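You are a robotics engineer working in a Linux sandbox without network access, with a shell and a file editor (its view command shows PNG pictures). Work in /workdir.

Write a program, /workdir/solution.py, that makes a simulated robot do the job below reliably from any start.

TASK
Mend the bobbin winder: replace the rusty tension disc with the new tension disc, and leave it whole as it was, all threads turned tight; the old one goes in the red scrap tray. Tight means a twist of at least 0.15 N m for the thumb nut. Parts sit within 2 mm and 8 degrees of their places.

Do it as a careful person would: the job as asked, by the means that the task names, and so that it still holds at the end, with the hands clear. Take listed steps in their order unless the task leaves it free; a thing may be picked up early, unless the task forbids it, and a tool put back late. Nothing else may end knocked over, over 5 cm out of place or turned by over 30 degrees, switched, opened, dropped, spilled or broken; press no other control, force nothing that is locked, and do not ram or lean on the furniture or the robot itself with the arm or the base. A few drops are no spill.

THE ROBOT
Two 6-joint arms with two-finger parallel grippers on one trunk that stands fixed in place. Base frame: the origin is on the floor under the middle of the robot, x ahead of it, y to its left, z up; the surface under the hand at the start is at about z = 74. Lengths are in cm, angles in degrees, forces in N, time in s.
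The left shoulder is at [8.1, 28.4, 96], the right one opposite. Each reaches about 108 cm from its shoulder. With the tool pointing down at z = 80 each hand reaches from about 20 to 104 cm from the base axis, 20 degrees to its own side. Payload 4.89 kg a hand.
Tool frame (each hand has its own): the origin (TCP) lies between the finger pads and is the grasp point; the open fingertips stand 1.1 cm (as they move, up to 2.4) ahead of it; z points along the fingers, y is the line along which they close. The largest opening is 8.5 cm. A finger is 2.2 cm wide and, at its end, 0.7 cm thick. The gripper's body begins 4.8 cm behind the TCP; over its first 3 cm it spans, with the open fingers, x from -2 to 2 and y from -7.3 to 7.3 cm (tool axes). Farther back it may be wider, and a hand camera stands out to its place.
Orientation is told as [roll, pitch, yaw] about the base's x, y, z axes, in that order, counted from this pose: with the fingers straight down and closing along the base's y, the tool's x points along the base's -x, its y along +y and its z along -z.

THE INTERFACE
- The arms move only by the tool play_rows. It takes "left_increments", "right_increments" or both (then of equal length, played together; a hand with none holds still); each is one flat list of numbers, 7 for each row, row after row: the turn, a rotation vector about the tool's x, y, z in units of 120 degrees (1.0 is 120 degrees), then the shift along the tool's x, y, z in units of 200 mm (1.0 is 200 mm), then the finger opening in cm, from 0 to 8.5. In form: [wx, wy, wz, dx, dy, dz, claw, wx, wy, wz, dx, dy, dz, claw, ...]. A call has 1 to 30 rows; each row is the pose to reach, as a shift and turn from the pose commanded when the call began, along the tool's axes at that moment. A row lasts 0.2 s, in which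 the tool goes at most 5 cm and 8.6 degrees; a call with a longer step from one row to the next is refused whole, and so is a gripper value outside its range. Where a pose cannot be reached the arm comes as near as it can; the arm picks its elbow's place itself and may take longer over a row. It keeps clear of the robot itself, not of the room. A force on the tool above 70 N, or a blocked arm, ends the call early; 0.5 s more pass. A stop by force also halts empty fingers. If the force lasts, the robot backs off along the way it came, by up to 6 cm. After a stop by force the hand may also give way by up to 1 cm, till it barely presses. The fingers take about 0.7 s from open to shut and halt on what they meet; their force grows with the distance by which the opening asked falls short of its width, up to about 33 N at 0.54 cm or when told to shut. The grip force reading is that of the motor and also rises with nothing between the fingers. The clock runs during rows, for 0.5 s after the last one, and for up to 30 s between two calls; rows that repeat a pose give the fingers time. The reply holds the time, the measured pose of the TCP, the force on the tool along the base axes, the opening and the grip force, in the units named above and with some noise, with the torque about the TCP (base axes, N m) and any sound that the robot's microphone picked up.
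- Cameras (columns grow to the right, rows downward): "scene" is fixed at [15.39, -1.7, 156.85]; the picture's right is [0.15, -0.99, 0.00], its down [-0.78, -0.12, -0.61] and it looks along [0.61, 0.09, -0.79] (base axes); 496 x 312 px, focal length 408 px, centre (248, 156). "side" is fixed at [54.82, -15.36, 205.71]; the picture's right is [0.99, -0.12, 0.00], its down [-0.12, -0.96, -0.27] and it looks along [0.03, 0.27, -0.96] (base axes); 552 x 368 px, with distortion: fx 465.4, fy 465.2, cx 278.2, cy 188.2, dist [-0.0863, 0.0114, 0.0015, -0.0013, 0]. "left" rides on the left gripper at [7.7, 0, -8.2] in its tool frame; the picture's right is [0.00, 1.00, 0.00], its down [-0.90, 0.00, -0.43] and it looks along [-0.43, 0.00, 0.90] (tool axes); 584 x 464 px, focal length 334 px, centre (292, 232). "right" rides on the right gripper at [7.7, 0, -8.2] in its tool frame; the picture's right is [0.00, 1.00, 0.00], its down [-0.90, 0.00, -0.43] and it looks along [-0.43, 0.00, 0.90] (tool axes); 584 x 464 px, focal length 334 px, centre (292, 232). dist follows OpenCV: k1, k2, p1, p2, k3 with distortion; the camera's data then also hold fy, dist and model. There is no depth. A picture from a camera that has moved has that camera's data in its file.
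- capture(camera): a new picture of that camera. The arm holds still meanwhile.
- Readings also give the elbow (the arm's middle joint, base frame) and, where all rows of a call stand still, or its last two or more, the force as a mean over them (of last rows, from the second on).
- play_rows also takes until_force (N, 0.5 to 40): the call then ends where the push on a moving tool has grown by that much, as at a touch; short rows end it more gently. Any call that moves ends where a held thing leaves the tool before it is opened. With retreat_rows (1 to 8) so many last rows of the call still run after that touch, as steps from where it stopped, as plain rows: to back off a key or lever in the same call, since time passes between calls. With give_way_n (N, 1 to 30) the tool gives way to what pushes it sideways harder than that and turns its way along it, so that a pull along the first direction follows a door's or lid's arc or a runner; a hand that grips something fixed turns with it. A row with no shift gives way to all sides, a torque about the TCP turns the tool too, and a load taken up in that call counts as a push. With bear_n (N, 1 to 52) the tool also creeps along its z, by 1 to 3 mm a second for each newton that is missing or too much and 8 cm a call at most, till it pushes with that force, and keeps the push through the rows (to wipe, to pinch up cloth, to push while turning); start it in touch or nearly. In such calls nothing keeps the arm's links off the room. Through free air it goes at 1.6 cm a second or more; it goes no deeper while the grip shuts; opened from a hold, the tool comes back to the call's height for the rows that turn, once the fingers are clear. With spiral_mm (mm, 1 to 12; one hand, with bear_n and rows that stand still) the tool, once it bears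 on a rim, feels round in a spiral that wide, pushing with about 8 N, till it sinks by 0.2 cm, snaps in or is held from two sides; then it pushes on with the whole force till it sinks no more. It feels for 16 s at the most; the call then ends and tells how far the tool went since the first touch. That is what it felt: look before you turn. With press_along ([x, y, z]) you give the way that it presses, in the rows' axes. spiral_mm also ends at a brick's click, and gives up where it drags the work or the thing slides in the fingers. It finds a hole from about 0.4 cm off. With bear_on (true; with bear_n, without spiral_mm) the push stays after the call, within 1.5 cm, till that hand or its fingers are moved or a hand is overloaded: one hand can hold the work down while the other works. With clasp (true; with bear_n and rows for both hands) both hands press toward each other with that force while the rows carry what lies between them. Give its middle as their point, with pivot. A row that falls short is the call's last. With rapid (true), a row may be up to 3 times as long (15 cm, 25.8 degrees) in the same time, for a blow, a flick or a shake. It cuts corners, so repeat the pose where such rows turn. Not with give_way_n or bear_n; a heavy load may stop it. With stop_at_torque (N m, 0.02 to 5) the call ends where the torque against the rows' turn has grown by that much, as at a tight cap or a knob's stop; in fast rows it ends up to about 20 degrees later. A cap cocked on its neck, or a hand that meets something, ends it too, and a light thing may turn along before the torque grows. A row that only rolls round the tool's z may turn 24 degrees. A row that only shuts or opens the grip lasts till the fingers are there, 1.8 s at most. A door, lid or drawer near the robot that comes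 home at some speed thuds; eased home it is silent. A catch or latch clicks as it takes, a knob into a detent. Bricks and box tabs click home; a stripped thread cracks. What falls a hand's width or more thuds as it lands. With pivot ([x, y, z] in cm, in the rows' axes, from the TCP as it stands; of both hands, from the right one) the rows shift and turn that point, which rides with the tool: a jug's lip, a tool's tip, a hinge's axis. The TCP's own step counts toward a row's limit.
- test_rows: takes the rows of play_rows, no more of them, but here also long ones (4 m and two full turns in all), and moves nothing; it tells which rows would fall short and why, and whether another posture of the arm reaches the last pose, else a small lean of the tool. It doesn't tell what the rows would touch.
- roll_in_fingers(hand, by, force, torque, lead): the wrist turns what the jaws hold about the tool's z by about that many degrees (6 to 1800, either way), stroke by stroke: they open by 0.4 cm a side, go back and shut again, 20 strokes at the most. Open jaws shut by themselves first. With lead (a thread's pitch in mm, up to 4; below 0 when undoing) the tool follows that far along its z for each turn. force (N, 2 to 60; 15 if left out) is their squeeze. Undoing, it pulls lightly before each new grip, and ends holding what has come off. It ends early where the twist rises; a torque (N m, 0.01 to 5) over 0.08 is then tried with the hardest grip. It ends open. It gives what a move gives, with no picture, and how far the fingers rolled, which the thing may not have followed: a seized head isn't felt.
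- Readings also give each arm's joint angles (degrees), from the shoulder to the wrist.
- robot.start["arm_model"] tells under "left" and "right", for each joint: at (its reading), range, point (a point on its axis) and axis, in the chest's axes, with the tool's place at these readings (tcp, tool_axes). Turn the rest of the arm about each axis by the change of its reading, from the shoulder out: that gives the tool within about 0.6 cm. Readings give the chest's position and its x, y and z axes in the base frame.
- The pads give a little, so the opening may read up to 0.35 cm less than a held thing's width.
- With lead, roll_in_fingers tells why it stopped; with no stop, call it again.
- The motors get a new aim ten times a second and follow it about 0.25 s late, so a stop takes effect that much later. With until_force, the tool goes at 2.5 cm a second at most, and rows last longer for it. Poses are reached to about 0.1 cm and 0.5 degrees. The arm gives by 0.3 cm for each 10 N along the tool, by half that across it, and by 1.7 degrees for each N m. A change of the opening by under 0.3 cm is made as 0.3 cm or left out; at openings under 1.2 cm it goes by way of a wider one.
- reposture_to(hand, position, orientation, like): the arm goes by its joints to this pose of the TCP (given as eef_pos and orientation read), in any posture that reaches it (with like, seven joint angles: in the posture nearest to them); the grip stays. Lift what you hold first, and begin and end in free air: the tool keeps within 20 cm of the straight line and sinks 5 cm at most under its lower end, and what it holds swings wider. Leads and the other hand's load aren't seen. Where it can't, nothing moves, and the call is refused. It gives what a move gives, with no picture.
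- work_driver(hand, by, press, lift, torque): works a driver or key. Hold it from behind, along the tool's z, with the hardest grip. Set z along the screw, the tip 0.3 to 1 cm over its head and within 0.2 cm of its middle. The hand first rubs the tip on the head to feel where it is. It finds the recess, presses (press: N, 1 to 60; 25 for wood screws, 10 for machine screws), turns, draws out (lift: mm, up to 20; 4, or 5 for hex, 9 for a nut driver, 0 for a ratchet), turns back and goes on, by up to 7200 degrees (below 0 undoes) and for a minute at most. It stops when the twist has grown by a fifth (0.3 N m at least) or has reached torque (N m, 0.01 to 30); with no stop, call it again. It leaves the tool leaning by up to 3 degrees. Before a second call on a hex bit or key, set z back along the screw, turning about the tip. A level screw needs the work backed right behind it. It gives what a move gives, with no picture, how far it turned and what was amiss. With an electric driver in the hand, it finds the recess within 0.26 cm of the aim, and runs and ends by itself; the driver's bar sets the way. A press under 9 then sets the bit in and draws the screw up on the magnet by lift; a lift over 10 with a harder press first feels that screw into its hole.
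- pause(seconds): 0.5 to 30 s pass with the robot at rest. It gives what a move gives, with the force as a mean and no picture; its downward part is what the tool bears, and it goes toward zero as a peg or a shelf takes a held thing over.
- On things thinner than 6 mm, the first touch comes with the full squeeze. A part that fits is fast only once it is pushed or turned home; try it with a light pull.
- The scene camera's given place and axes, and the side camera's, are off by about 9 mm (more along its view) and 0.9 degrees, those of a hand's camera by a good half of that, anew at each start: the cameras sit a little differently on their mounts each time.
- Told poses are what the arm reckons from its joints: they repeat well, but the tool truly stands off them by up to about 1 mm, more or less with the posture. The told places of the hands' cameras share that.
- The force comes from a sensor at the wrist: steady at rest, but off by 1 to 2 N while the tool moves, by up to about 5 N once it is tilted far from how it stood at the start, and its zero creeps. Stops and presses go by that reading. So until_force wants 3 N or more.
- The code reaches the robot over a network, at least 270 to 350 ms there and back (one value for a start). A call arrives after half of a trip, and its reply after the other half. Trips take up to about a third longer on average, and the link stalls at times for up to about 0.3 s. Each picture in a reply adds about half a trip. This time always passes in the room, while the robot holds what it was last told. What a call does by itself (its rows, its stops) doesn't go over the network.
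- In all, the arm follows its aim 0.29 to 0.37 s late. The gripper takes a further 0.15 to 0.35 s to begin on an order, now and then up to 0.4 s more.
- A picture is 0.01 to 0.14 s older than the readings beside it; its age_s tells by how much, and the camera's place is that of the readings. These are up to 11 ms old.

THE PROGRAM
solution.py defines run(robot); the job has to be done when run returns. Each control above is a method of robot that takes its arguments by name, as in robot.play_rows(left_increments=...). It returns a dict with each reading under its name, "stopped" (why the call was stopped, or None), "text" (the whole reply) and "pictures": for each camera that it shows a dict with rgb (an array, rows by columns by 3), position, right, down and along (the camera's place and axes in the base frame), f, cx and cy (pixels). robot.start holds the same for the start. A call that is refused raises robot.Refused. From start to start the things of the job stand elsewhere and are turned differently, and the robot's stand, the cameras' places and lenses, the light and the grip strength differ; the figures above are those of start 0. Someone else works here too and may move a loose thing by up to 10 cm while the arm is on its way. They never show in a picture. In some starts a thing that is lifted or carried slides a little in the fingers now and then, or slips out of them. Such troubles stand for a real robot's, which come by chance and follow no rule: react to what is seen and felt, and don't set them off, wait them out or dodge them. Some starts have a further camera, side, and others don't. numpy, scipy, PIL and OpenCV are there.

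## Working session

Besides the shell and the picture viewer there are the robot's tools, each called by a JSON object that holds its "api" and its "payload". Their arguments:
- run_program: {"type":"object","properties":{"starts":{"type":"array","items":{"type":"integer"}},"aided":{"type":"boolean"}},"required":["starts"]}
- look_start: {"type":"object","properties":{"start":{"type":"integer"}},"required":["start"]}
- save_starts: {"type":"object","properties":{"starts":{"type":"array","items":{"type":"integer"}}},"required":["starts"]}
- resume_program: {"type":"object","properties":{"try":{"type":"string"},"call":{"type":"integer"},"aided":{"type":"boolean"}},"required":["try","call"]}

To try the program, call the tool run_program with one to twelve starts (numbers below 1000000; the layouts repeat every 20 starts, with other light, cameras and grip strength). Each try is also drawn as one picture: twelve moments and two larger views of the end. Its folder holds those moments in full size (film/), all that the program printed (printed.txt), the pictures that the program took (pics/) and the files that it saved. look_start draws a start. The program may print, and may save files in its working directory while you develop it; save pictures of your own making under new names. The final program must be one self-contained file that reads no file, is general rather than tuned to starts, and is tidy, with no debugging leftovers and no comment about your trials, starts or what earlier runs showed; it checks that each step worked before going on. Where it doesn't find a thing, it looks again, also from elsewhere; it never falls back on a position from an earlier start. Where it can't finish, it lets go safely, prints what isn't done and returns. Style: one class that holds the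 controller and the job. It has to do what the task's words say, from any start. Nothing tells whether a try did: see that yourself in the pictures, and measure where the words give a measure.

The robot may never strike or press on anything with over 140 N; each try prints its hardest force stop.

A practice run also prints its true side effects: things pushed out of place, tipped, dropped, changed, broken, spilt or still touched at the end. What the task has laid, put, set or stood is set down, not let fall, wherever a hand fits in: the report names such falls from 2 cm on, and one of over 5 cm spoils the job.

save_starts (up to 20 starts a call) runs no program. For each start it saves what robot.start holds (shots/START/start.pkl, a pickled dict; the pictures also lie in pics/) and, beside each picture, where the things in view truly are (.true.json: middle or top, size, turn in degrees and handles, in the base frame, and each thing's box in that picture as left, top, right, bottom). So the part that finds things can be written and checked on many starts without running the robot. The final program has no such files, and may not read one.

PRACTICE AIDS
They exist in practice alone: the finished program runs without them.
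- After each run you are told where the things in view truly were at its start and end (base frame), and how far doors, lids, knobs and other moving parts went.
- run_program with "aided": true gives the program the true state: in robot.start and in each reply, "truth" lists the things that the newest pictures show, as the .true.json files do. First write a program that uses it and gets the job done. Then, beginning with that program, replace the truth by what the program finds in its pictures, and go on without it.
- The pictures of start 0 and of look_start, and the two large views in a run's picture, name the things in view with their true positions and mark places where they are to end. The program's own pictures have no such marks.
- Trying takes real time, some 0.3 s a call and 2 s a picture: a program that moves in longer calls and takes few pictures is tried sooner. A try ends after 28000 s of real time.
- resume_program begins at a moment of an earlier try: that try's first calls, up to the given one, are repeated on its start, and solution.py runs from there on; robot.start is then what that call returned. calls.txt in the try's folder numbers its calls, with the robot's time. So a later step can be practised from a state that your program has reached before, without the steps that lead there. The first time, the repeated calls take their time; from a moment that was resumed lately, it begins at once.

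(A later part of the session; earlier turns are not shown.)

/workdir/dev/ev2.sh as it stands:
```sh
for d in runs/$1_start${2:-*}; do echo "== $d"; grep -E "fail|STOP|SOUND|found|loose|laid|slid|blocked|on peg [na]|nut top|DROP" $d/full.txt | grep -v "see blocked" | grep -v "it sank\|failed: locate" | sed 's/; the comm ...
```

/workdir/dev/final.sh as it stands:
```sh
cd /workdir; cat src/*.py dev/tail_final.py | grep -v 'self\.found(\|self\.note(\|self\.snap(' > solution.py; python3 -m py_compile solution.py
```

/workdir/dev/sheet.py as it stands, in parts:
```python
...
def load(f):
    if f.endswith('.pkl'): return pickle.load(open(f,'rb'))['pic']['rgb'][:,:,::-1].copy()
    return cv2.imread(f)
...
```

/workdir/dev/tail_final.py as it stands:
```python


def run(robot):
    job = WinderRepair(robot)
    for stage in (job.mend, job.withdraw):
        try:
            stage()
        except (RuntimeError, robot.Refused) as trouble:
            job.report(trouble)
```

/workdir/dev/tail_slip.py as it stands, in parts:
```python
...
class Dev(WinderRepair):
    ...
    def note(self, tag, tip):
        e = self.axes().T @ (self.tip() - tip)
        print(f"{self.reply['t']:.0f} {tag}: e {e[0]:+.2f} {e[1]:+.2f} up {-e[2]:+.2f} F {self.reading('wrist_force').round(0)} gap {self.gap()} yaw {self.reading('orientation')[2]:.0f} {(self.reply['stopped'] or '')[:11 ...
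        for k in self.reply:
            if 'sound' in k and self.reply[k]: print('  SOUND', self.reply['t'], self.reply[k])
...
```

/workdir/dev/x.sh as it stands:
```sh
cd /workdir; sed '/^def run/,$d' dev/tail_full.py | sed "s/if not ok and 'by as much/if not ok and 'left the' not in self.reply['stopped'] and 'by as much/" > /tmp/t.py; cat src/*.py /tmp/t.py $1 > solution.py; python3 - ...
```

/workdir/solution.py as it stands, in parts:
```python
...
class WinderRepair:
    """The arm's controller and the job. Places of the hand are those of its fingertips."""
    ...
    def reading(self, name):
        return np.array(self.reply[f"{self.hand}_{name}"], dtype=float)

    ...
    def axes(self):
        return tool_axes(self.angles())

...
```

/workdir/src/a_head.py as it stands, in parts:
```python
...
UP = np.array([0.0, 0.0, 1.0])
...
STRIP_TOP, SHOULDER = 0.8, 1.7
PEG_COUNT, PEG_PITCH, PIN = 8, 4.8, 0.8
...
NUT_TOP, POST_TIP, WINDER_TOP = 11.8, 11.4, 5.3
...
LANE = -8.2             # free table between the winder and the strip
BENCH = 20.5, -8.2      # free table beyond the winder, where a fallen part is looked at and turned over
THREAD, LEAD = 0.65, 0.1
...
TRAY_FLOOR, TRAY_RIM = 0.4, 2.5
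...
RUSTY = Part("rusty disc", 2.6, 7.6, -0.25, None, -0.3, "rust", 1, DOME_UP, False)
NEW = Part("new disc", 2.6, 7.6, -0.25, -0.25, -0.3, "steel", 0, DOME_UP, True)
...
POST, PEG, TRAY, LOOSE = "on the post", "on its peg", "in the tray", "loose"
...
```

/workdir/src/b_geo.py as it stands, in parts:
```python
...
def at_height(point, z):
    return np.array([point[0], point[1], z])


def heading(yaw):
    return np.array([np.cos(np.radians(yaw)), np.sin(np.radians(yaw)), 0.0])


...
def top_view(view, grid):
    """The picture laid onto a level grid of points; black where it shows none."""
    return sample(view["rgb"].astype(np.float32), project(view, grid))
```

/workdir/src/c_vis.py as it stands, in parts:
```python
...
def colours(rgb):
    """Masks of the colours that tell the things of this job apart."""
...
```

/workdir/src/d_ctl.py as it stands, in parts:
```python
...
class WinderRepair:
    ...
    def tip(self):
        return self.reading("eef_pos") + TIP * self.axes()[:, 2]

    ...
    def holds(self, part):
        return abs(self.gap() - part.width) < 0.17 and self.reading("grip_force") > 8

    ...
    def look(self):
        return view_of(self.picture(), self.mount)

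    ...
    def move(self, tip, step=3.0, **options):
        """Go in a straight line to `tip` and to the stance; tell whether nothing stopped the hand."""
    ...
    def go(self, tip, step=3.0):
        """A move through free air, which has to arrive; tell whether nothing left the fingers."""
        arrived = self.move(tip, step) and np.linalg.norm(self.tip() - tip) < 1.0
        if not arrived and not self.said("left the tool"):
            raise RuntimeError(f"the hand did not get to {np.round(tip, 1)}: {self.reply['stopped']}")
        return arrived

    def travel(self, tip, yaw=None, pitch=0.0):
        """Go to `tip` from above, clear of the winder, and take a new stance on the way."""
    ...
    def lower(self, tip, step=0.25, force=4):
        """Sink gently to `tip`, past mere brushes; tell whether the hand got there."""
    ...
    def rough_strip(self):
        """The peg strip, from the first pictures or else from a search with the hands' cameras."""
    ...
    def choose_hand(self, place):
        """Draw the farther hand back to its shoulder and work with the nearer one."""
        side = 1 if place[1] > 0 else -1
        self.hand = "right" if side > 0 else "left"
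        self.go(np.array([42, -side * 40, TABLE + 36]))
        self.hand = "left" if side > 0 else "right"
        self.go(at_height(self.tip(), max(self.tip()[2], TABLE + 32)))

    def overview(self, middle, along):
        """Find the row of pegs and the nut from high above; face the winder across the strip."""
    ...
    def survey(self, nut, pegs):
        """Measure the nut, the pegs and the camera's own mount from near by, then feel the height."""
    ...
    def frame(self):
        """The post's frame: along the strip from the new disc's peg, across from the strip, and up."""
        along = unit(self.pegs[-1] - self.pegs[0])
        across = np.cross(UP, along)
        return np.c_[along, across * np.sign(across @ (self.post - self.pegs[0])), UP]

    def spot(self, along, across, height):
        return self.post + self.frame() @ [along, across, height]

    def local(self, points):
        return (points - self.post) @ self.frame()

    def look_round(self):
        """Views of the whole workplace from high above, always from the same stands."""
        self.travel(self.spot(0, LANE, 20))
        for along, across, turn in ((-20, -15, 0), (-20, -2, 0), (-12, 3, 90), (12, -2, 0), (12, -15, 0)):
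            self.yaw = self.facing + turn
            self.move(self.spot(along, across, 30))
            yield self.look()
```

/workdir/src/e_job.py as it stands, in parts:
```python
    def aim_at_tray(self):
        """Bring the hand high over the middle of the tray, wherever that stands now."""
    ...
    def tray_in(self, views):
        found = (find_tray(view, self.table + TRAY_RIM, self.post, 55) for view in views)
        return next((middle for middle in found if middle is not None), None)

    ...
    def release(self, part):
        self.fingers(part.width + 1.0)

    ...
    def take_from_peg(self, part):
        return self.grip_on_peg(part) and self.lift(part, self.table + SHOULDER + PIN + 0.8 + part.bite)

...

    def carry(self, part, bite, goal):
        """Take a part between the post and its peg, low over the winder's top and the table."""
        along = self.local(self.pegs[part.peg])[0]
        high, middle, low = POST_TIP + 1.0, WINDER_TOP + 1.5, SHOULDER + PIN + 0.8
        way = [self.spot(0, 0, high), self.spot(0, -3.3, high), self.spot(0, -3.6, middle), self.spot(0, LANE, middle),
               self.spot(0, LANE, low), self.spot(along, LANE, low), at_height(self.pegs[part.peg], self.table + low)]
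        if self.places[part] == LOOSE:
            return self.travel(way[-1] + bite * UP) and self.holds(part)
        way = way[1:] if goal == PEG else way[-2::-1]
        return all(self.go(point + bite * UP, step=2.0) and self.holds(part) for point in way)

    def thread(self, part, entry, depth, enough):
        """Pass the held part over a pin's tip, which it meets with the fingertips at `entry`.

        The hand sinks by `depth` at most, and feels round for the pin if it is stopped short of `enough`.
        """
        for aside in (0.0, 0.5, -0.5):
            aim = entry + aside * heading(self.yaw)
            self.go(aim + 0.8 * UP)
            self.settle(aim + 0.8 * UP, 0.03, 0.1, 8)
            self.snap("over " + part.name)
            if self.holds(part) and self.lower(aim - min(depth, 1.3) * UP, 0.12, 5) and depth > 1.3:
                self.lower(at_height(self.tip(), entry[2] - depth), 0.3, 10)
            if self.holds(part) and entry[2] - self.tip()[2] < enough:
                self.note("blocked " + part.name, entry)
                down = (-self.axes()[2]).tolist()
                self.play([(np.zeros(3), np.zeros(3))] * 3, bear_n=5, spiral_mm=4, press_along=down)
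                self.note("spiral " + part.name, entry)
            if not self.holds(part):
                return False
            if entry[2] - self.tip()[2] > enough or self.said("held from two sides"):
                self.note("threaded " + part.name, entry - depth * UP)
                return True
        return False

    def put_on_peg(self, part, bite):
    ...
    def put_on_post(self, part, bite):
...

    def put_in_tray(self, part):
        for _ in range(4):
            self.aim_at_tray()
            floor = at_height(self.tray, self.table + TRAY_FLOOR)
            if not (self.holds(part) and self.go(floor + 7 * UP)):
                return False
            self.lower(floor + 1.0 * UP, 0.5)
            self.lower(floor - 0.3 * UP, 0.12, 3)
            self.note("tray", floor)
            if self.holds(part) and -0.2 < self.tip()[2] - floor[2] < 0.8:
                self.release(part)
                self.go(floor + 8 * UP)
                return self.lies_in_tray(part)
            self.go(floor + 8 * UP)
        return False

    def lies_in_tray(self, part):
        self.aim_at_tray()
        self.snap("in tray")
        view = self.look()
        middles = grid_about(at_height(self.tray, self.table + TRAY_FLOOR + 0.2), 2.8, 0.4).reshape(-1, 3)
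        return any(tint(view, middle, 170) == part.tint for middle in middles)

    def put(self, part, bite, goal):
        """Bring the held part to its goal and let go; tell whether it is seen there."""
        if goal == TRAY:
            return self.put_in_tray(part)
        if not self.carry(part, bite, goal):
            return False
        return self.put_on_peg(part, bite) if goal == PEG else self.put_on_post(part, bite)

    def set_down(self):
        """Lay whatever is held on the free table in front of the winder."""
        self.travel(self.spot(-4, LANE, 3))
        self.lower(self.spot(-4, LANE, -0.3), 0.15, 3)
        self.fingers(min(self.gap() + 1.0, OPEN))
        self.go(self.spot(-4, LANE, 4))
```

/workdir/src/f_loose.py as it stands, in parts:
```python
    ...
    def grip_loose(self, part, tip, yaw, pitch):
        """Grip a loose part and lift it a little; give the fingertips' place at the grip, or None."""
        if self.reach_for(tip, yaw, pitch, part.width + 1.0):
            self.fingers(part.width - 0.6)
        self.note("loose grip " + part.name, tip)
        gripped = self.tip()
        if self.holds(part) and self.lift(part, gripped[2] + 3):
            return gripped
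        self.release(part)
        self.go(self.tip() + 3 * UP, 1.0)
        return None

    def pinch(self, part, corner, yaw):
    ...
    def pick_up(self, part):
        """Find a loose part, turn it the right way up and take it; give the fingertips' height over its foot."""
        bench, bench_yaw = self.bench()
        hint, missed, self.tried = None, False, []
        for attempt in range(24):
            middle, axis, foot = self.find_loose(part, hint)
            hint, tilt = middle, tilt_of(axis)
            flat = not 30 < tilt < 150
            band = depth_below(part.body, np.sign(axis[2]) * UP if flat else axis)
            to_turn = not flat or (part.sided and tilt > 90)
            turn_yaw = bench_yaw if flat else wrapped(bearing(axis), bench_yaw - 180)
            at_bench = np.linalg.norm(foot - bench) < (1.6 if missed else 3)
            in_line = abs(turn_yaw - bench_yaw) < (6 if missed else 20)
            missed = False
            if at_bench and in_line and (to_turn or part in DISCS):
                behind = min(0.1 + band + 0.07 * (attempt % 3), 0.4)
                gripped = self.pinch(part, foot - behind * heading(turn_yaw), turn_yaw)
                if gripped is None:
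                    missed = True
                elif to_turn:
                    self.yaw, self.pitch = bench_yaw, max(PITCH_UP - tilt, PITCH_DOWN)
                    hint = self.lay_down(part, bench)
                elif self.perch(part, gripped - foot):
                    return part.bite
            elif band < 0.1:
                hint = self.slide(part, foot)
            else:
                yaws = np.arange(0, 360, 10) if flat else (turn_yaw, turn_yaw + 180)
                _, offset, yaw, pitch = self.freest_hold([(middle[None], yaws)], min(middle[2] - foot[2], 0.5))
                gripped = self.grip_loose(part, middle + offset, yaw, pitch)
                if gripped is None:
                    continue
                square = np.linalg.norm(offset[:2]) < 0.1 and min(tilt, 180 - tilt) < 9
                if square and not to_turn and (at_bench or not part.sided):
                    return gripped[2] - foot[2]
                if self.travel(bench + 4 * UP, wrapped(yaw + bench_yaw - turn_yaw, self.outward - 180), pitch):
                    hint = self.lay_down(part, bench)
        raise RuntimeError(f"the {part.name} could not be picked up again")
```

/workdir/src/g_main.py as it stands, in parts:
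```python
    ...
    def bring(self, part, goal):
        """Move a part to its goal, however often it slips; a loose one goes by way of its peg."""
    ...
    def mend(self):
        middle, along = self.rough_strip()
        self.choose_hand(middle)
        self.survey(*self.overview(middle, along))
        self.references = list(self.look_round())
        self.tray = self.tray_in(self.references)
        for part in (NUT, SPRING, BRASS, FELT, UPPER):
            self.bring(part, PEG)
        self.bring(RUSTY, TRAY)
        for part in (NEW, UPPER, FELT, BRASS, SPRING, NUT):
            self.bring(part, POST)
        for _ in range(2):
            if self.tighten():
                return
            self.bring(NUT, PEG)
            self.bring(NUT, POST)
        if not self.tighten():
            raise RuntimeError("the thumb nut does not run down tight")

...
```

```bash
cd /workdir; grep -h DROP runs/040_*/full.txt | wc -l; for s in 3 7 13; do grep "DROP rusty" runs/040_start$s/full.txt; done; sh dev/ev2.sh 040 4 120 | grep -A16 "DROP new" | cut -c1-115; sh dev/ev2.sh 040 4 120 | tail -6| cut -c1-115; sh dev/ev2.sh 040 19 120 | grep -A100 "DROP spring" | cut -c1-115 | tail -48
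```

```text
47
DROP rusty disc on the post [-20.2   2.6  15.9]
DROP rusty disc on the post [-26.1  -2.8   8.8]
DROP rusty disc on the post [ 0.  -0.  13.8]
DROP rusty disc on the post [ 0.  -0.  13.5]
DROP rusty disc on the post [ 0.   0.  12.5]
DROP rusty disc on the post [-20.9   2.8  15.9]
DROP new disc on its peg [ 0.  -8.2  6.3]
1101 found#5 new disc: [-24.7   0.2   0.6] tilt 178 az 135 s 2.02 rrr []
1122 found#6 new disc: [ 1.  -8.5  0.5] tilt 178 az 45 s 1.89 sss []
1151 loose grip new disc: e -0.00 +0.05 up +0.03 F [0. 0. 3.] gap 2.55 yaw -50 
1171 laid new disc: e -0.04 +0.02 up +0.05 F [0. 0. 0.] gap 2.55 yaw -50  3 
1191 found#7 new disc: [20.6 -8.1  0.4] tilt 180 az 45 s 1.53 sss []
1226 loose grip new disc: e +0.02 -0.05 up +0.01 F [-1. -2.  5.] gap 2.55 yaw 87 
1241 laid new disc: e -0.39 +0.04 up +0.55 F [1. 1. 1.] gap 2.52 yaw 87  3 
1266 found#8 new disc: [21.9 -9.5  0.4] tilt 178 az -45 s 1.62 sss []
1298 loose grip new disc: e +0.06 -0.03 up -0.00 F [ 0. -2. -0.] gap 2.52 yaw 88 
1314 laid new disc: e -0.36 +0.01 up +0.55 F [1. 0. 1.] gap 2.52 yaw 88  3 
1339 found#9 new disc: [ 21.9 -10.2   1. ] tilt 143 az 65 s 1.01 sss []
1363 loose grip new disc: e -0.04 +0.03 up -0.11 F [ 1. -1.  0.] gap 1.97 yaw 20 
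1385 found#10 new disc: [ 22.1 -10.1   0.4] tilt 178 az 135 s 1.57 sss []
1418 loose grip new disc: e +0.00 -0.04 up +0.05 F [-1. -2.  6.] gap 2.58 yaw 87 
1433 laid new disc: e -0.34 +0.06 up +0.54 F [1. 1. 1.] gap 2.58 yaw 87  3 
1458 found#11 new disc: [20.2 -8.   0.2] tilt 2 az -135 s 1.43 sss []
--
DROP new disc loose [ 12.  -13.5   8.9]
1652 found#13 new disc: [-24.6   0.3   0.6] tilt 178 az -135 s 2.01 rrr []
1675 found#14 new disc: [ 12.  -13.5   1.8] tilt 14 az 179 s 1.90 sss []
1708 slid new disc: e -0.74 -9.52 up -0.08 F [-2. -1.  1.] gap 3.37 yaw -77  4 
1726 found#15 new disc: [ 12.  -13.5   1.8] tilt 14 az 172 s 1.92 sss []
1763 slid new disc: e +0.61 -9.71 up -0.06 F [-15.  -2.   6.] gap 2.92 yaw -77  4 
1780 found#16 new disc: [ 12.1 -13.5   1.8] tilt 15 az 165 s 1.89 sss []
1808 slid new disc: e -0.60 -9.58 up -0.05 F [-6. -1.  4.] gap 3.2 yaw -77  4 
1826 found#17 new disc: [ 12.  -13.4   1.7] tilt 15 az 165 s 1.90 sss []
1860 slid new disc: e +0.63 -9.79 up -0.04 F [-13.  -2.   2.] gap 2.75 yaw -77  4 
1878 found#18 new disc: [ 12.  -13.5   1.8] tilt 15 az 156 s 1.90 sss []
1911 slid new disc: e -0.67 -9.51 up -0.14 F [-4. -1.  1.] gap 3.4 yaw -76  4 
1928 found#19 new disc: [ 12.  -13.4   1.7] tilt 13 az 165 s 1.91 sss []
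1962 slid new disc: e -0.71 -9.51 up -0.10 F [-4. -1.  2.] gap 3.37 yaw -77  4 
1979 found#20 new disc: [ 12.  -13.5   1.9] tilt 12 az 177 s 1.90 sss []
2014 slid new disc: e +0.66 -9.54 up -0.06 F [-2. -1. -0.] gap 3.26 yaw -77  4 
2031 found#21 new disc: [ 12.  -13.5   1.9] tilt 15 az 165 s 1.89 sss []
2766 slid new disc: e +0.56 -9.54 up -0.08 F [-2. -1. -0.] gap 3.33 yaw -77  4 
2783 found#36 new disc: [ 12.  -13.5   1.8] tilt 10 az 165 s 1.91 sss []
2814 slid new disc: e +0.68 -8.02 up -0.19 F [-2. -3.  1.] gap 3.33 yaw -45  4 
2832 found#37 new disc: [ 12.  -13.4   1.8] tilt 14 az 179 s 1.92 sss []
2867 slid new disc: e -0.65 -9.60 up -0.07 F [-7. -1.  3.] gap 3.13 yaw -76  4 
    see failed []
DROP spring on the post [-0.  -3.4 10.3]
989 found#7 spring: [ 2.9 -1.9  6.5] tilt 178 az 180 s 1.33 sss [('tensi', 180)]
1013 loose grip spring: e +0.00 -0.01 up -0.19 F [ 2. -0.  1.] gap 1.8 yaw -130 
1032 laid spring: e -0.00 +0.02 up +0.50 F [2. 1. 1.] gap 1.8 yaw -130  3 
1052 found#8 spring: [20.5 -8.2  1.2] tilt 178 az 180 s 1.85 sss [('tensi', 180)]
1089 loose grip spring: e +0.04 +0.08 up +0.08 F [0. 2. 2.] gap 1.84 yaw 95 
1104 laid spring: e -0.36 +0.00 up +0.56 F [2. 0. 1.] gap 1.84 yaw 96  3 
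1131 found#9 spring: [ 20.4 -10.    1.2] tilt 178 az 180 s 1.82 sss [('tensi', 180)]
1164 loose grip spring: e +0.08 -0.03 up +0.02 F [0. 2. 2.] gap 1.8 yaw 96 
1180 laid spring: e -0.38 -0.02 up +0.51 F [2. 0. 1.] gap 1.8 yaw 96  3 
1206 found#10 spring: [20.6 -8.5  1.1] tilt 105 az -171 s 1.67 sss [('tensi', 104)]
1242 loose grip spring: e +0.08 +0.01 up +0.04 F [1. 2. 2.] gap 1.8 yaw 99 
1257 laid spring: e -0.34 -0.02 up +0.52 F [3. 0. 1.] gap 1.8 yaw 96  3 
1284 found#11 spring: [20.4 -8.3  0.2] tilt 0 az 90 s 1.95 sss [('tensi', 0)]
1312 loose grip spring: e -0.01 +0.01 up +0.03 F [2. 1. 4.] gap 1.84 yaw -90 
DROP spring loose [14.5 -9.9 14.8]
1387 found#12 spring: [16.8 -9.8  1.2] tilt 178 az 180 s 1.79 sss []
1414 loose grip spring: e -0.01 -0.03 up -0.16 F [3. 1. 0.] gap 1.84 yaw -90 
1433 laid spring: e -0.01 +0.01 up +0.54 F [ 2. -0.  2.] gap 1.84 yaw -90  3 
1453 found#13 spring: [20.4 -8.2  1.2] tilt 178 az 180 s 1.83 sss []
1486 loose grip spring: e +0.08 -0.02 up +0.04 F [1. 3. 3.] gap 1.84 yaw 95 
1501 laid spring: e -0.38 +0.04 up +0.53 F [2. 0. 1.] gap 1.84 yaw 96  3 
1528 found#14 spring: [20.7 -8.   1. ] tilt 106 az 162 s 1.74 sss [('tensi', 104)]
1556 loose grip spring: e +0.05 -0.02 up -0.17 F [2. 0. 1.] gap 1.8 yaw -108 
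1576 laid spring: e -0.05 +0.00 up +0.30 F [2. 0. 1.] gap 1.8 yaw -84  4 
1597 found#15 spring: [20.4 -8.1  1. ] tilt 107 az -176 s 1.73 sss [('tensi', 104)]
1631 loose grip spring: e +0.07 +0.02 up +0.06 F [0. 2. 2.] gap 1.8 yaw 93 
1646 laid spring: e -0.35 +0.06 up +0.56 F [2. 0. 1.] gap 1.8 yaw 95  3 
1673 found#16 spring: [20.3 -8.2  0.2] tilt 0 az 90 s 2.01 sss [('tensi', 0)]
1704 loose grip spring: e +0.03 -0.02 up +0.05 F [1. 0. 5.] gap 1.84 yaw -90 
DROP spring loose [  2.4 -13.5   5.9]
1772 found#17 spring: [  3.4 -19.1   0.2] tilt 0 az 90 s 1.83 sss [('tensi', 0)]
1799 loose grip spring: e -0.01 +0.03 up +0.05 F [2. 1. 6.] gap 1.84 yaw -90 
  STOP 1804.1 [ 73.1 -19.8  88.7] 1.24  5 (right hand): the held thing left the tool
1819 found#18 spring: [  5.3 -17.1   1. ] tilt 35 az 90 s 0.12 sss []
1867 found#19 spring: [-11.3 -20.3   0.2] tilt 2 az 0 s 1.87 sss [('tensi', 0)]
1896 loose grip spring: e +0.03 +0.01 up +0.03 F [2. 0. 6.] gap 1.8 yaw -90 
  STOP 1902.5 [ 67.  -22.   88.8] 1.21  4 (right hand): the held thing left the tool
1917 found#20 spring: [-13.2 -19.4   1. ] tilt 100 az 81 s 1.87 sss [('tensi', 104)]
1942 loose grip spring: e -0.01 -0.02 up -0.17 F [3. 0. 1.] gap 1.84 yaw -9 
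1964 laid spring: e -0.01 +0.01 up +0.27 F [2. 0. 2.] gap 1.84 yaw 96  3 
1990 found#21 spring: [20.4 -8.3  1. ] tilt 103 az -176 s 1.71 sss [('tensi', 104)]
2029 loose grip spring: e +0.07 +0.01 up +0.04 F [1. 3. 3.] gap 1.84 yaw 94 
2044 laid spring: e -0.40 -0.00 up +0.55 F [3. 0. 2.] gap 1.84 yaw 95  3 
2071 found#22 spring: [20.3 -7.4  1. ] tilt 105 az 166 s 1.74 sss [('tensi', 104)]
2114 loose grip spring: e +3.14 +1.35 up +3.73 F [1. 1. 2.] gap 1.24 yaw 76 
    see failed [('tensi', 74.8, 104)]
```

```bash
cd /workdir && cp -r src /workdir/dev/src_039 && python3 - <<'EOF'
p='src/f_loose.py'; s=open(p).read()
s=s.replace('''        self.release(part)
        self.go(self.tip() + 3 * UP, 1.0)
        return None
''','''        self.release(part)
        self.move(self.tip() + 3 * UP, 1.0)
        return None
''')
s=s.replace("(6 if missed else 20)","(6 if missed else 14)")
s=s.replace('''            to_turn = not flat or''','''            aloft = middle[2] - band - foot[2] > 0.5
            to_turn = not flat or''')
s=s.replace("            elif band < 0.1:\n","            elif band < 0.1 and not aloft:\n")
s=s.replace("min(tilt, 180 - tilt) < 9\n","min(tilt, 180 - tilt) < 9 and not aloft\n")
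open(p,'w').write(s)

p='src/e_job.py'; s=open(p).read()
a=s.index("    def carry("); b=s.index("    def thread(")
s=s[:a]+'''    def carry(self, part, bite, goal):
        """Take a part between the post and its peg or the tray, low over the winder's top and the table."""
        end = self.tray if goal == TRAY else self.pegs[part.peg]
        along = self.local(end)[0]
        high, middle, low = POST_TIP + 1.0, WINDER_TOP + 1.5, SHOULDER + PIN + 0.8
        way = [self.spot(0, 0, high), self.spot(0, -3.3, high), self.spot(0, -3.6, middle), self.spot(0, LANE, middle),
               self.spot(0, LANE, low), self.spot(along, LANE, low), at_height(end, self.table + low)]
        if self.places[part] == LOOSE or (goal == TRAY and along > PAST_WINDER):
            return self.travel(way[-1] + bite * UP) and self.holds(part)
        way = way[-2::-1] if goal == POST else way[1:]
        return all(self.go(point + bite * UP, step=2.0) and self.holds(part) for point in way)

'''+s[b:]
a=s.index("    def put_in_tray("); b=s.index("    def lies_in_tray(")
s=s[:a]+'''    def over_tray(self):
        """Tell whether the tray still stands below the hand: red near the fingers, and none farther out."""
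        arcs = [[self.tray + radius * heading(self.yaw + turn) for turn in np.linspace(-spread, spread, 15)]
                for radius, spread in ((3.6, 70), (7.2, 40))]
        near, far = colours(top_view(self.look(), np.array(arcs)))["red"].mean(axis=1)
        self.note(f"over tray {near:.2f} {far:.2f}", self.tray)
        return near > 0.9 and far < 0.2

    def put_in_tray(self, part):
        for attempt in range(4):
            if attempt or not self.over_tray():
                self.aim_at_tray()
            if not self.holds(part):
                return False
            floor = at_height(self.tray, self.table + TRAY_FLOOR)
            self.lower(floor + 1.0 * UP, 0.5)
            self.lower(floor - 0.3 * UP, 0.12, 3)
            self.note("tray", floor)
            if self.holds(part) and -0.2 < self.tip()[2] - floor[2] < 0.8:
                self.release(part)
                self.go(floor + 8 * UP)
                return self.lies_in_tray(part)
            self.go(floor + 8 * UP)
        return False

'''+s[b:]
a=s.index("        if goal == TRAY:\n            return self.put_in_tray(part)"); b=s.index("    def set_down(")
s=s[:a]+'''        if not self.carry(part, bite, goal):
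            return False
        if goal == TRAY:
            return self.put_in_tray(part)
        return self.put_on_peg(part, bite) if goal == PEG else self.put_on_post(part, bite)

'''+s[b:]
open(p,'w').write(s)

p='src/a_head.py'; s=open(p).read()
s=s.replace('''BENCH = 20.5''','''PAST_WINDER = -19.0     # from here on a low hand gets round the winder's end
BENCH = 20.5''')
open(p,'w').write(s)
p='src/g_main.py'; s=open(p).read()
s=s.replace("        self.bring(RUSTY, TRAY)\n","        self.aim_at_tray()\n        self.bring(RUSTY, TRAY)\n")
open(p,'w').write(s)
EOF
grep -n "def aim_at_tray" -A16 src/d_ctl.py
cat > dev/x6.py <<'EOF'
def run(robot):
    """low carry to the tray (with the new disc), and a disc left on the spare peg"""
    out = open('full.txt', 'w'); import builtins; real = builtins.print
    globals()['print'] = lambda *a: real(*a, file=out, flush=True)
    job = Dev(robot)
    middle, along = job.rough_strip(); job.choose_hand(middle); job.survey(*job.overview(middle, along))
    job.references = list(job.look_round()); job.tray = job.tray_in(job.references)
    job.aim_at_tray(); real('tray', job.local(job.tray).round(1))
    assert job.take_from_peg(NEW)
    spare = NEW._replace(peg=7); job.travel(job.pegs[7] + 1.5 * UP); job.put_on_peg(spare, NEW.bite)
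    job.places[NEW] = LOOSE; job.bring(NEW, PEG); real('back', job.reply['t'])
    assert job.take_from_peg(NEW); job.travel(job.spot(0, 0, 14)); job.places[NEW] = POST
    job.carry(NEW, NEW.take, TRAY); true = job.tray.copy(); res = []
    for da, dc in ((0, 0), (0, -1.5), (0, -3), (0, 1.5), (-1, 0), (-2, 0), (-3, 0), (0, -6), (0, 0)):
        job.tray = true + job.frame() @ [da, dc, 0]; job.go(at_height(job.tray, job.tip()[2])); res.append((da, dc, bool(job.over_tray())))
    real(res); real(job.put_in_tray(NEW), job.reply['t'])
EOF
sh dev/x.sh dev/x6.py
```

```text
(no output)
```

{"api": "run_program", "payload": {"starts": [11,2,18], "aided": true}}

```text
start 11: the program ran to its end; ended at 411 s after 214 calls; force stops 0; side effects: none; picture: runs/041_start11/film.png
truly, at the start (base frame, cm): tension disc middle [45.0, 1.9, 75.9], turned -135.0 degrees; tension disc middle [69.9, 7.6, 82.0], turned -135.0 degrees; brass washer middle [69.9, 7.6, 82.8], turned -135.0 degrees; tension spring middle [69.9, 7.6, 83.7], turned -135.0 degrees; thumb nut middle [69.9, 7.6, 85.1], turned -135.0 degrees; rusty tension disc middle [69.9, 7.6, 81.7], turned -135.0 degrees; red scrap tray top [58.3, -16.8, 74.4], turned -29.0 degrees; scrap tray middle [58.3, -16.8, 75.2], turned -119.0 degrees
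truly, at the end (base frame, cm): tension disc middle [58.1, -17.0, 74.6], turned -145.0 degrees; brass washer middle [69.9, 7.6, 82.8], turned -135.0 degrees; thumb nut middle [69.9, 7.6, 85.1], turned -135.0 degrees; red scrap tray top [58.3, -16.8, 74.4], turned -29.0 degrees; scrap tray middle [58.3, -16.8, 75.2], turned -119.0 degrees; winder leaflet middle [88.0, -2.2, 87.3], turned -129.0 degrees
tray [-25.7   9.    2.5]
back 338.2
[(0, 0, False), (0, -1.5, False), (0, -3, False), (0, 1.5, False), (-1, 0, False), (-2, 0, False), (-3, 0, False), (0, -6, False), (0, 0, False)]
True 409.8

start 2: the program crashed; ended at 402 s after 218 calls; force stops 0; side effects: mend disc is still touched; picture: runs/041_start2/film.png
truly, at the start (base frame, cm): tension disc middle [38.2, -20.5, 75.9], turned 180.0 degrees; tension disc middle [59.8, -34.0, 82.0], turned 180.0 degrees; brass washer middle [59.8, -34.0, 82.8], turned 180.0 degrees; tension spring middle [59.8, -34.0, 83.7], turned 180.0 degrees; thumb nut middle [59.8, -34.0, 85.1], turned 180.0 degrees; rusty tension disc middle [59.8, -34.0, 81.7], turned 180.0 degrees; red scrap tray top [33.3, -37.9, 74.4], turned -79.0 degrees; winder leaflet middle [58.5, -60.7, 87.3], turned 176.0 degrees; scrap tray middle [33.3, -37.9, 75.2], turned -169.0 degrees
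truly, at the end (base frame, cm): tension disc middle [32.4, -38.4, 77.5], turned 161.0 degrees; tension disc middle [59.8, -34.0, 82.0], turned 180.0 degrees; brass washer middle [59.8, -34.0, 82.8], turned 180.0 degrees; tension spring middle [59.8, -34.0, 83.7], turned 180.0 degrees; thumb nut middle [59.8, -34.0, 85.1], turned 180.0 degrees; rusty tension disc middle [59.8, -34.0, 81.7], turned 180.0 degrees; red scrap tray top [33.3, -37.9, 74.4], turned -79.0 degrees; scrap tray middle [33.3, -37.9, 75.2], turned -169.0 degrees; winder leaflet middle [58.5, -60.7, 87.3], turned 176.0 degrees
tray [-26.6   4.    2.5]
back 356.5
Traceback (most recent call last):
  File "solution.py", line 1242, in run
    job.tray = true + job.frame() @ [da, dc, 0]; job.go(at_height(job.tray, job.tip()[2])); res.append((da, dc, bool(job.over_tray())))
                                                 ~~~~~~^^^^^^^^^^^^^^^^^^^^^^^^^^^^^^^^^^^
  File "solution.py", line 552, in go
    raise RuntimeError(f"the hand did not get to {np.round(tip, 1)}: {self.reply['stopped']}")
RuntimeError: the hand did not get to [ 31. -38.  77.]: None

start 18: the program ran to its end; ended at 421 s after 218 calls; force stops 0; side effects: none; picture: runs/041_start18/film.png
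truly, at the start (base frame, cm): tension disc middle [55.6, 12.5, 75.9], turned -135.0 degrees; tension disc middle [80.5, 18.2, 82.0], turned -135.0 degrees; brass washer middle [80.5, 18.2, 82.8], turned -135.0 degrees; tension spring middle [80.5, 18.2, 83.7], turned -135.0 degrees; thumb nut middle [80.5, 18.2, 85.1], turned -135.0 degrees; rusty tension disc middle [80.5, 18.2, 81.7], turned -135.0 degrees; red scrap tray top [62.4, 3.4, 74.4], turned -35.0 degrees; scrap tray middle [62.4, 3.4, 75.2], turned -125.0 degrees
truly, at the end (base frame, cm): 
tray [-23.5  -2.3   2.5]
back 348.1
[(0, 0, False), (0, -1.5, False), (0, -3, False), (0, 1.5, False), (-1, 0, False), (-2, 0, False), (-3, 0, False), (0, -6, False), (0, 0, False)]
True 419.6
```

```bash
cd /workdir && grep -h "over tray" runs/041_start{11,2,18}/full.txt | cut -c1-22 | tr '\n' ';'; python3 - <<'EOF'
import cv2, numpy as np, glob
ims=[]
for s,k in ((11,-13),(18,-13),(2,-3)):
    fs=sorted(glob.glob(f'runs/041_start{s}/pics/*.png'))
    ims.append(cv2.resize(cv2.imread(fs[k]),(438,348)))
cv2.imwrite('v/tray.png',np.hstack(ims))
EOF
cat > dev/x7.py <<'EOF'
def run(robot):
    job = WinderRepair(robot); job.hand = 'right'; job.yaw = -90
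    job.go(np.array([40., -38, 100])); job.go(np.array([36., -38, 90]))
    for x, y, z in ((33, -38, 74.5), (31, -38, 77), (29, -38, 77), (26, -38, 77), (29, -38, 90), (29, -30, 77), (29, -46, 77), (29, -22, 77)):
        a = job.axes(); d = a.T @ (np.array([x, y, z]) - job.tip())
        r = robot.test_rows(right_increments=[0, 0, 0, *(d / 20), 8.5])
        print(x, y, z, r['text'][:330].replace('\n', ' '))
    print(job.reading('joint angles'))
EOF
cat src/*.py dev/x7.py | grep -v 'self\.found(\|self\.note(\|self\.snap(' > solution.py
```

```text
372 over tray 0.47 0.0;373 over tray 0.40 0.0;375 over tray 0.40 0.4;377 over tray 0.20 0.0;379 over tray 0.40 0.0;381 over tray 0.40 0.0;383 over tray 0.27 0.0;386 over tray 0.40 0.4;388 over tray 0.47 0.0;388 over tray 0.47 0.0;393 over tray 0.47 0.0;395 over tray 0.40 0.0;397 over tray 0.40 0.4;399 over tray 0.07 0.0;400 over tray 0.33 0.0;380 over tray 0.47 0.0;382 over tray 0.47 0.0;384 over tray 0.40 0.4;386 over tray 0.20 0.0;388 over tray 0.40 0.0;390 over tray 0.40 0.0;392 over tray 0.33 0.0;395 over tray 0.40 0.4;397 over tray 0.47 0.0;397 over tray 0.47 0.0;
```

View /workdir/v/tray.png

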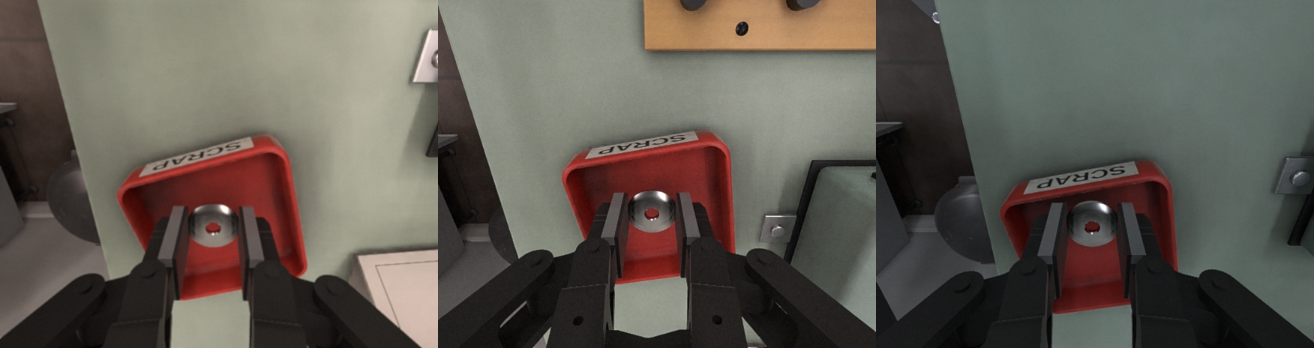

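{"api": "run_program", "payload": {"starts": [2], "aided": true}}

```text
start 2: the program ran to its end; ended at 8 s after 10 calls; force stops 0; side effects: none; picture: runs/042_start2/film.png
truly, at the start (base frame, cm): tension disc middle [38.2, -20.5, 75.9], turned 180.0 degrees; tension disc middle [59.8, -34.0, 82.0], turned 180.0 degrees; brass washer middle [59.8, -34.0, 82.8], turned 180.0 degrees; tension spring middle [59.8, -34.0, 83.7], turned 180.0 degrees; thumb nut middle [59.8, -34.0, 85.1], turned 180.0 degrees; rusty tension disc middle [59.8, -34.0, 81.7], turned 180.0 degrees; red scrap tray top [33.3, -37.9, 74.4], turned -79.0 degrees; winder leaflet middle [58.5, -60.7, 87.3], turned 176.0 degrees; scrap tray middle [33.3, -37.9, 75.2], turned -169.0 degrees
truly, at the end (base frame, cm): tension disc middle [38.2, -20.5, 75.9], turned 180.0 degrees; tension disc middle [59.8, -34.0, 82.0], turned 180.0 degrees; brass washer middle [59.8, -34.0, 82.8], turned 180.0 degrees; tension spring middle [59.8, -34.0, 83.7], turned 180.0 degrees; thumb nut middle [59.8, -34.0, 85.1], turned 180.0 degrees; rusty tension disc middle [59.8, -34.0, 81.7], turned 180.0 degrees; red scrap tray top [33.3, -37.9, 74.4], turned -79.0 degrees; scrap tray middle [33.3, -37.9, 75.2], turned -169.0 degrees; winder leaflet middle [58.5, -60.7, 87.3], turned 176.0 degrees
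33 -38 74.5 every row is in reach
31 -38 77 right hand would fall short: row 1 (row 1: the arm would meet the robot's body; short by 1.6 cm and 0.0 degrees; no clear posture reaches the last pose from here; it does with the tool turned by [0.0, 15.0, 0.0] degrees about the base axes)
29 -38 77 right hand would fall short: row 1 (row 1: the arm would meet the robot's body; short by 3.4 cm and 0.0 degrees; no clear posture reaches the last pose from here; it does with the tool turned by [0.0, 15.0, 0.0] degrees about the base axes)
26 -38 77 right hand would fall short: row 1 (row 1: the arm would meet the robot's body; short by 5.5 cm and 0.0 degrees; another posture of the arm reaches the last pose)
29 -38 90 every row is in reach
29 -30 77 right hand would fall short: row 1 (row 1: the arm would meet the robot's body; short by 1.2 cm and 0.0 degrees; no clear posture reaches the last pose from here; it does with the tool turned by [0.0, 15.0, 0.0] degrees about the base axes)
29 -46 77 right hand would fall short: row 1 (row 1: the arm would meet the robot's body; short by 4.2 cm and 0.0 degrees; no clear posture reaches the last pose from here; it does with the tool turned by [0.0, 15.0, 0.0] degrees about the base axes)
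29 -22 77 every row is in reach
[-18.5 -24.3   0.  141.9 117.6  90.3  71.5]
```

```bash
cd /workdir && sed -i 's/arcs = \[\[self.tray + radius/arcs = [[self.tray - radius/' src/e_job.py; ls shots/0; python3 - <<'EOF'
import glob, json, numpy as np, pickle
for s in range(20):
    T={}
    for f in glob.glob(f'/workdir/shots/{s}/**/*.true.json',recursive=True):
        d=json.load(open(f)); d=d if isinstance(d,list) else d.get('things',d)
        for t in d: T.setdefault(t['name'],t)
    g=lambda n,k='centre': np.round((T[n].get(k) or T[n].get('middle') or T[n].get('top'))[:2],1).tolist() if n in T else None
    st=pickle.load(open(f'/workdir/shots/{s}/start.pkl','rb'))
    print(s,g('thumb nut'),T.get('thumb nut',{}).get('yaw',T.get('thumb nut',{}).get('turn')),'tray',g('scrap tray'),'leaf',g('winder leaflet'),np.round(st.get('chest position',st.get('chest_position',0)),1))
EOF
```

```text
pics
start.pkl
0 [73.4, 11.2] -135.0 tray [54.0, -3.3] leaf [78.3, -7.7] [-0.  0. 96.]
1 [73.4, 11.2] -135.0 tray [53.3, -2.9] leaf [87.7, -8.3] [ 0. -0. 96.]
2 [59.8, -34.0] 180.0 tray [33.3, -37.9] leaf [58.5, -60.7] [ 0.  0. 96.]
3 [66.3, 11.2] -135.0 tray [52.4, -7.4] leaf [78.7, -9.4] [-0.  0. 96.]
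4 [69.9, 7.6] -135.0 tray [52.7, -9.9] leaf None [-0. -0. 96.]
5 [76.9, 14.7] -135.0 tray [56.8, -0.4] leaf None [-0.  0. 96.]
6 [73.4, 11.2] -135.0 tray [57.6, -5.4] leaf [88.3, -12.6] [ 0. -0. 96.]
7 [69.9, 7.6] -135.0 tray [49.7, -8.8] leaf [75.0, -12.9] [ 0.  0. 96.]
8 [69.9, 7.6] -135.0 tray [50.8, -4.7] leaf [81.0, -12.5] [ 0. -0. 96.]
9 [69.9, 14.7] -135.0 tray [52.2, -4.4] leaf None [ 0.  0. 96.]
10 [80.5, 18.2] -135.0 tray [64.6, -0.3] leaf None [ 0. -0. 96.]
11 [69.9, 7.6] -135.0 tray [58.3, -16.8] leaf None [-0.  0. 96.]
12 [69.8, -39.0] 180.0 tray [46.6, -36.8] leaf [62.8, -64.5] [-0. -0. 96.]
13 [73.4, 11.2] -135.0 tray [59.7, -6.9] leaf [83.0, -10.8] [-0. -0. 96.]
14 [73.4, 11.2] -135.0 tray [58.3, -4.2] leaf [92.6, 1.7] [-0.  0. 96.]
15 [69.9, 7.6] -135.0 tray [59.7, -12.9] leaf None [-0. -0. 96.]
16 [73.4, 11.2] -135.0 tray [54.8, -2.5] leaf [86.8, -11.8] [-0. -0. 96.]
17 [69.9, 7.6] -135.0 tray [52.2, -11.1] leaf [85.8, -8.5] [ 0.  0. 96.]
18 [80.5, 18.2] -135.0 tray [62.4, 3.4] leaf None [-0. -0. 96.]
19 [69.8, -39.0] 180.0 tray [46.8, -42.0] leaf [67.7, -61.5] [ 0.  0. 96.]
```

```bash
cd /workdir && sh dev/ev2.sh 041 11 120 | cut -c1-110; python3 - <<'EOF'
s=open('/workdir/dev/x6.py').read()
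a=s.index("    assert job.take_from_peg(NEW)\n    spare"); b=s.index("    assert job.take_from_peg(NEW); job.travel")
s=s[:a]+s[b:]
s=s.replace("(-3, 0), (0, -6)","(-3, 0), (1, 0), (0, -6)")
open('/workdir/dev/x6.py','w').write(s)
EOF
sh dev/x.sh dev/x6.py
```

```text
== runs/041_start11
    see on peg new disc [('tensi', 75.9, 180)]
160 found#1 new disc: [ 11.9 -13.4   1.8] tilt 17 az 165 s 1.95 sss [('tensi', 180)]
188 loose grip new disc: e +0.04 +0.03 up -0.26 F [-0. -0.  0.] gap 2.55 yaw -40 
208 laid new disc: e +0.07 -0.03 up +0.03 F [-0.  0.  1.] gap 2.55 yaw -40  3 
229 found#2 new disc: [20.4 -8.2  0.2] tilt 2 az -135 s 1.49 sss []
261 loose grip new disc: e +0.04 -0.05 up +0.06 F [-0.  1.  1.] gap 2.52 yaw 88 
    see on peg new disc [('tensi', 75.9, 180)]
```

{"api": "run_program", "payload": {"starts": [15,12,7], "aided": true}}

```text
start 15: the program ran to its end; ended at 159 s after 98 calls; force stops 0; side effects: none; picture: runs/043_start15/film.png
truly, at the start (base frame, cm): tension disc middle [45.0, 1.9, 75.9], turned -135.0 degrees; tension disc middle [69.9, 7.6, 82.0], turned -135.0 degrees; brass washer middle [69.9, 7.6, 82.8], turned -135.0 degrees; tension spring middle [69.9, 7.6, 83.7], turned -135.0 degrees; thumb nut middle [69.9, 7.6, 85.1], turned -135.0 degrees; rusty tension disc middle [69.9, 7.6, 81.7], turned -135.0 degrees; red scrap tray top [59.7, -12.9, 74.4], turned -16.0 degrees; scrap tray middle [59.7, -12.9, 75.2], turned -106.0 degrees
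truly, at the end (base frame, cm): 
tray [-21.9   7.3   2.5]
[(0, 0, True), (0, -1.5, False), (0, -3, False), (0, 1.5, True), (-1, 0, True), (-2, 0, False), (-3, 0, False), (1, 0, True), (0, -6, False), (0, 0, True)]
True 156.8

start 12: the program ran to its end; ended at 161 s after 96 calls; force stops 0; side effects: none; picture: runs/043_start12/film.png
truly, at the start (base frame, cm): tension disc middle [48.2, -25.5, 75.9], turned 180.0 degrees; tension disc middle [69.8, -39.0, 82.0], turned 180.0 degrees; brass washer middle [69.8, -39.0, 82.8], turned 180.0 degrees; tension spring middle [69.8, -39.0, 83.7], turned 180.0 degrees; thumb nut middle [69.8, -39.0, 85.1], turned 180.0 degrees; rusty tension disc middle [69.8, -39.0, 81.7], turned 180.0 degrees; red scrap tray top [46.6, -36.8, 74.4], turned -106.0 degrees; winder leaflet middle [62.8, -64.5, 87.3], turned 161.0 degrees; scrap tray middle [46.6, -36.8, 75.2], turned 164.0 degrees
truly, at the end (base frame, cm): tension disc middle [46.6, -36.8, 74.6], turned 180.0 degrees; brass washer middle [69.8, -39.0, 82.8], turned 180.0 degrees; thumb nut middle [69.8, -39.0, 85.1], turned 180.0 degrees; red scrap tray top [46.6, -36.8, 74.4], turned -106.0 degrees; scrap tray middle [46.6, -36.8, 75.2], turned 164.0 degrees; winder leaflet middle [62.8, -64.5, 87.3], turned 161.0 degrees
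tray [-23.3  -2.1   2.5]
[(0, 0, True), (0, -1.5, False), (0, -3, False), (0, 1.5, True), (-1, 0, False), (-2, 0, False), (-3, 0, False), (1, 0, True), (0, -6, False), (0, 0, True)]
True 159.5

start 7: the program ran to its end; ended at 163 s after 105 calls; force stops 0; side effects: none; picture: runs/043_start7/film.png
truly, at the start (base frame, cm): tension disc middle [45.0, 1.9, 75.9], turned -135.0 degrees; tension disc middle [69.9, 7.6, 82.0], turned -135.0 degrees; felt washer middle [69.9, 7.6, 82.4], turned -135.0 degrees; brass washer middle [69.9, 7.6, 82.8], turned -135.0 degrees; tension spring middle [69.9, 7.6, 83.7], turned -135.0 degrees; thumb nut middle [69.9, 7.6, 85.1], turned -135.0 degrees; rusty tension disc middle [69.9, 7.6, 81.7], turned -135.0 degrees; red scrap tray top [49.7, -8.8, 74.4], turned -56.0 degrees; winder leaflet middle [75.0, -12.9, 87.3], turned -133.0 degrees; scrap tray middle [49.7, -8.8, 75.2], turned -146.0 degrees
truly, at the end (base frame, cm): 
tray [-26.1  -2.7   2.5]
[(0, 0, True), (0, -1.5, False), (0, -3, False), (0, 1.5, True), (-1, 0, False), (-2, 0, False), (-3, 0, False), (1, 0, True), (0, -6, False), (0, 0, True)]
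True 161.8
```

```bash
cd /workdir && sh dev/final.sh && cp solution.py dev/final_044.py; wc -l solution.py; grep -n "self.note\|self.snap\|self.found\|truth\|open(" solution.py; awk 'length>120{print FNR": "length}' solution.py; python3 - <<'EOF'
import ast,re
s=open('/workdir/solution.py').read(); t=ast.parse(s)
names=[n.name for n in ast.walk(t) if isinstance(n,ast.FunctionDef)]
for n in t.body:
    if isinstance(n,ast.Assign):
        names+= [x.id for tg in n.targets for x in ast.walk(tg) if isinstance(x,ast.Name)]
print('unused', [n for n in names if len(re.findall(r'\b'+n+r'\b',s))<2])
EOF
```

```text
1184 solution.py
unused ['__init__']
```

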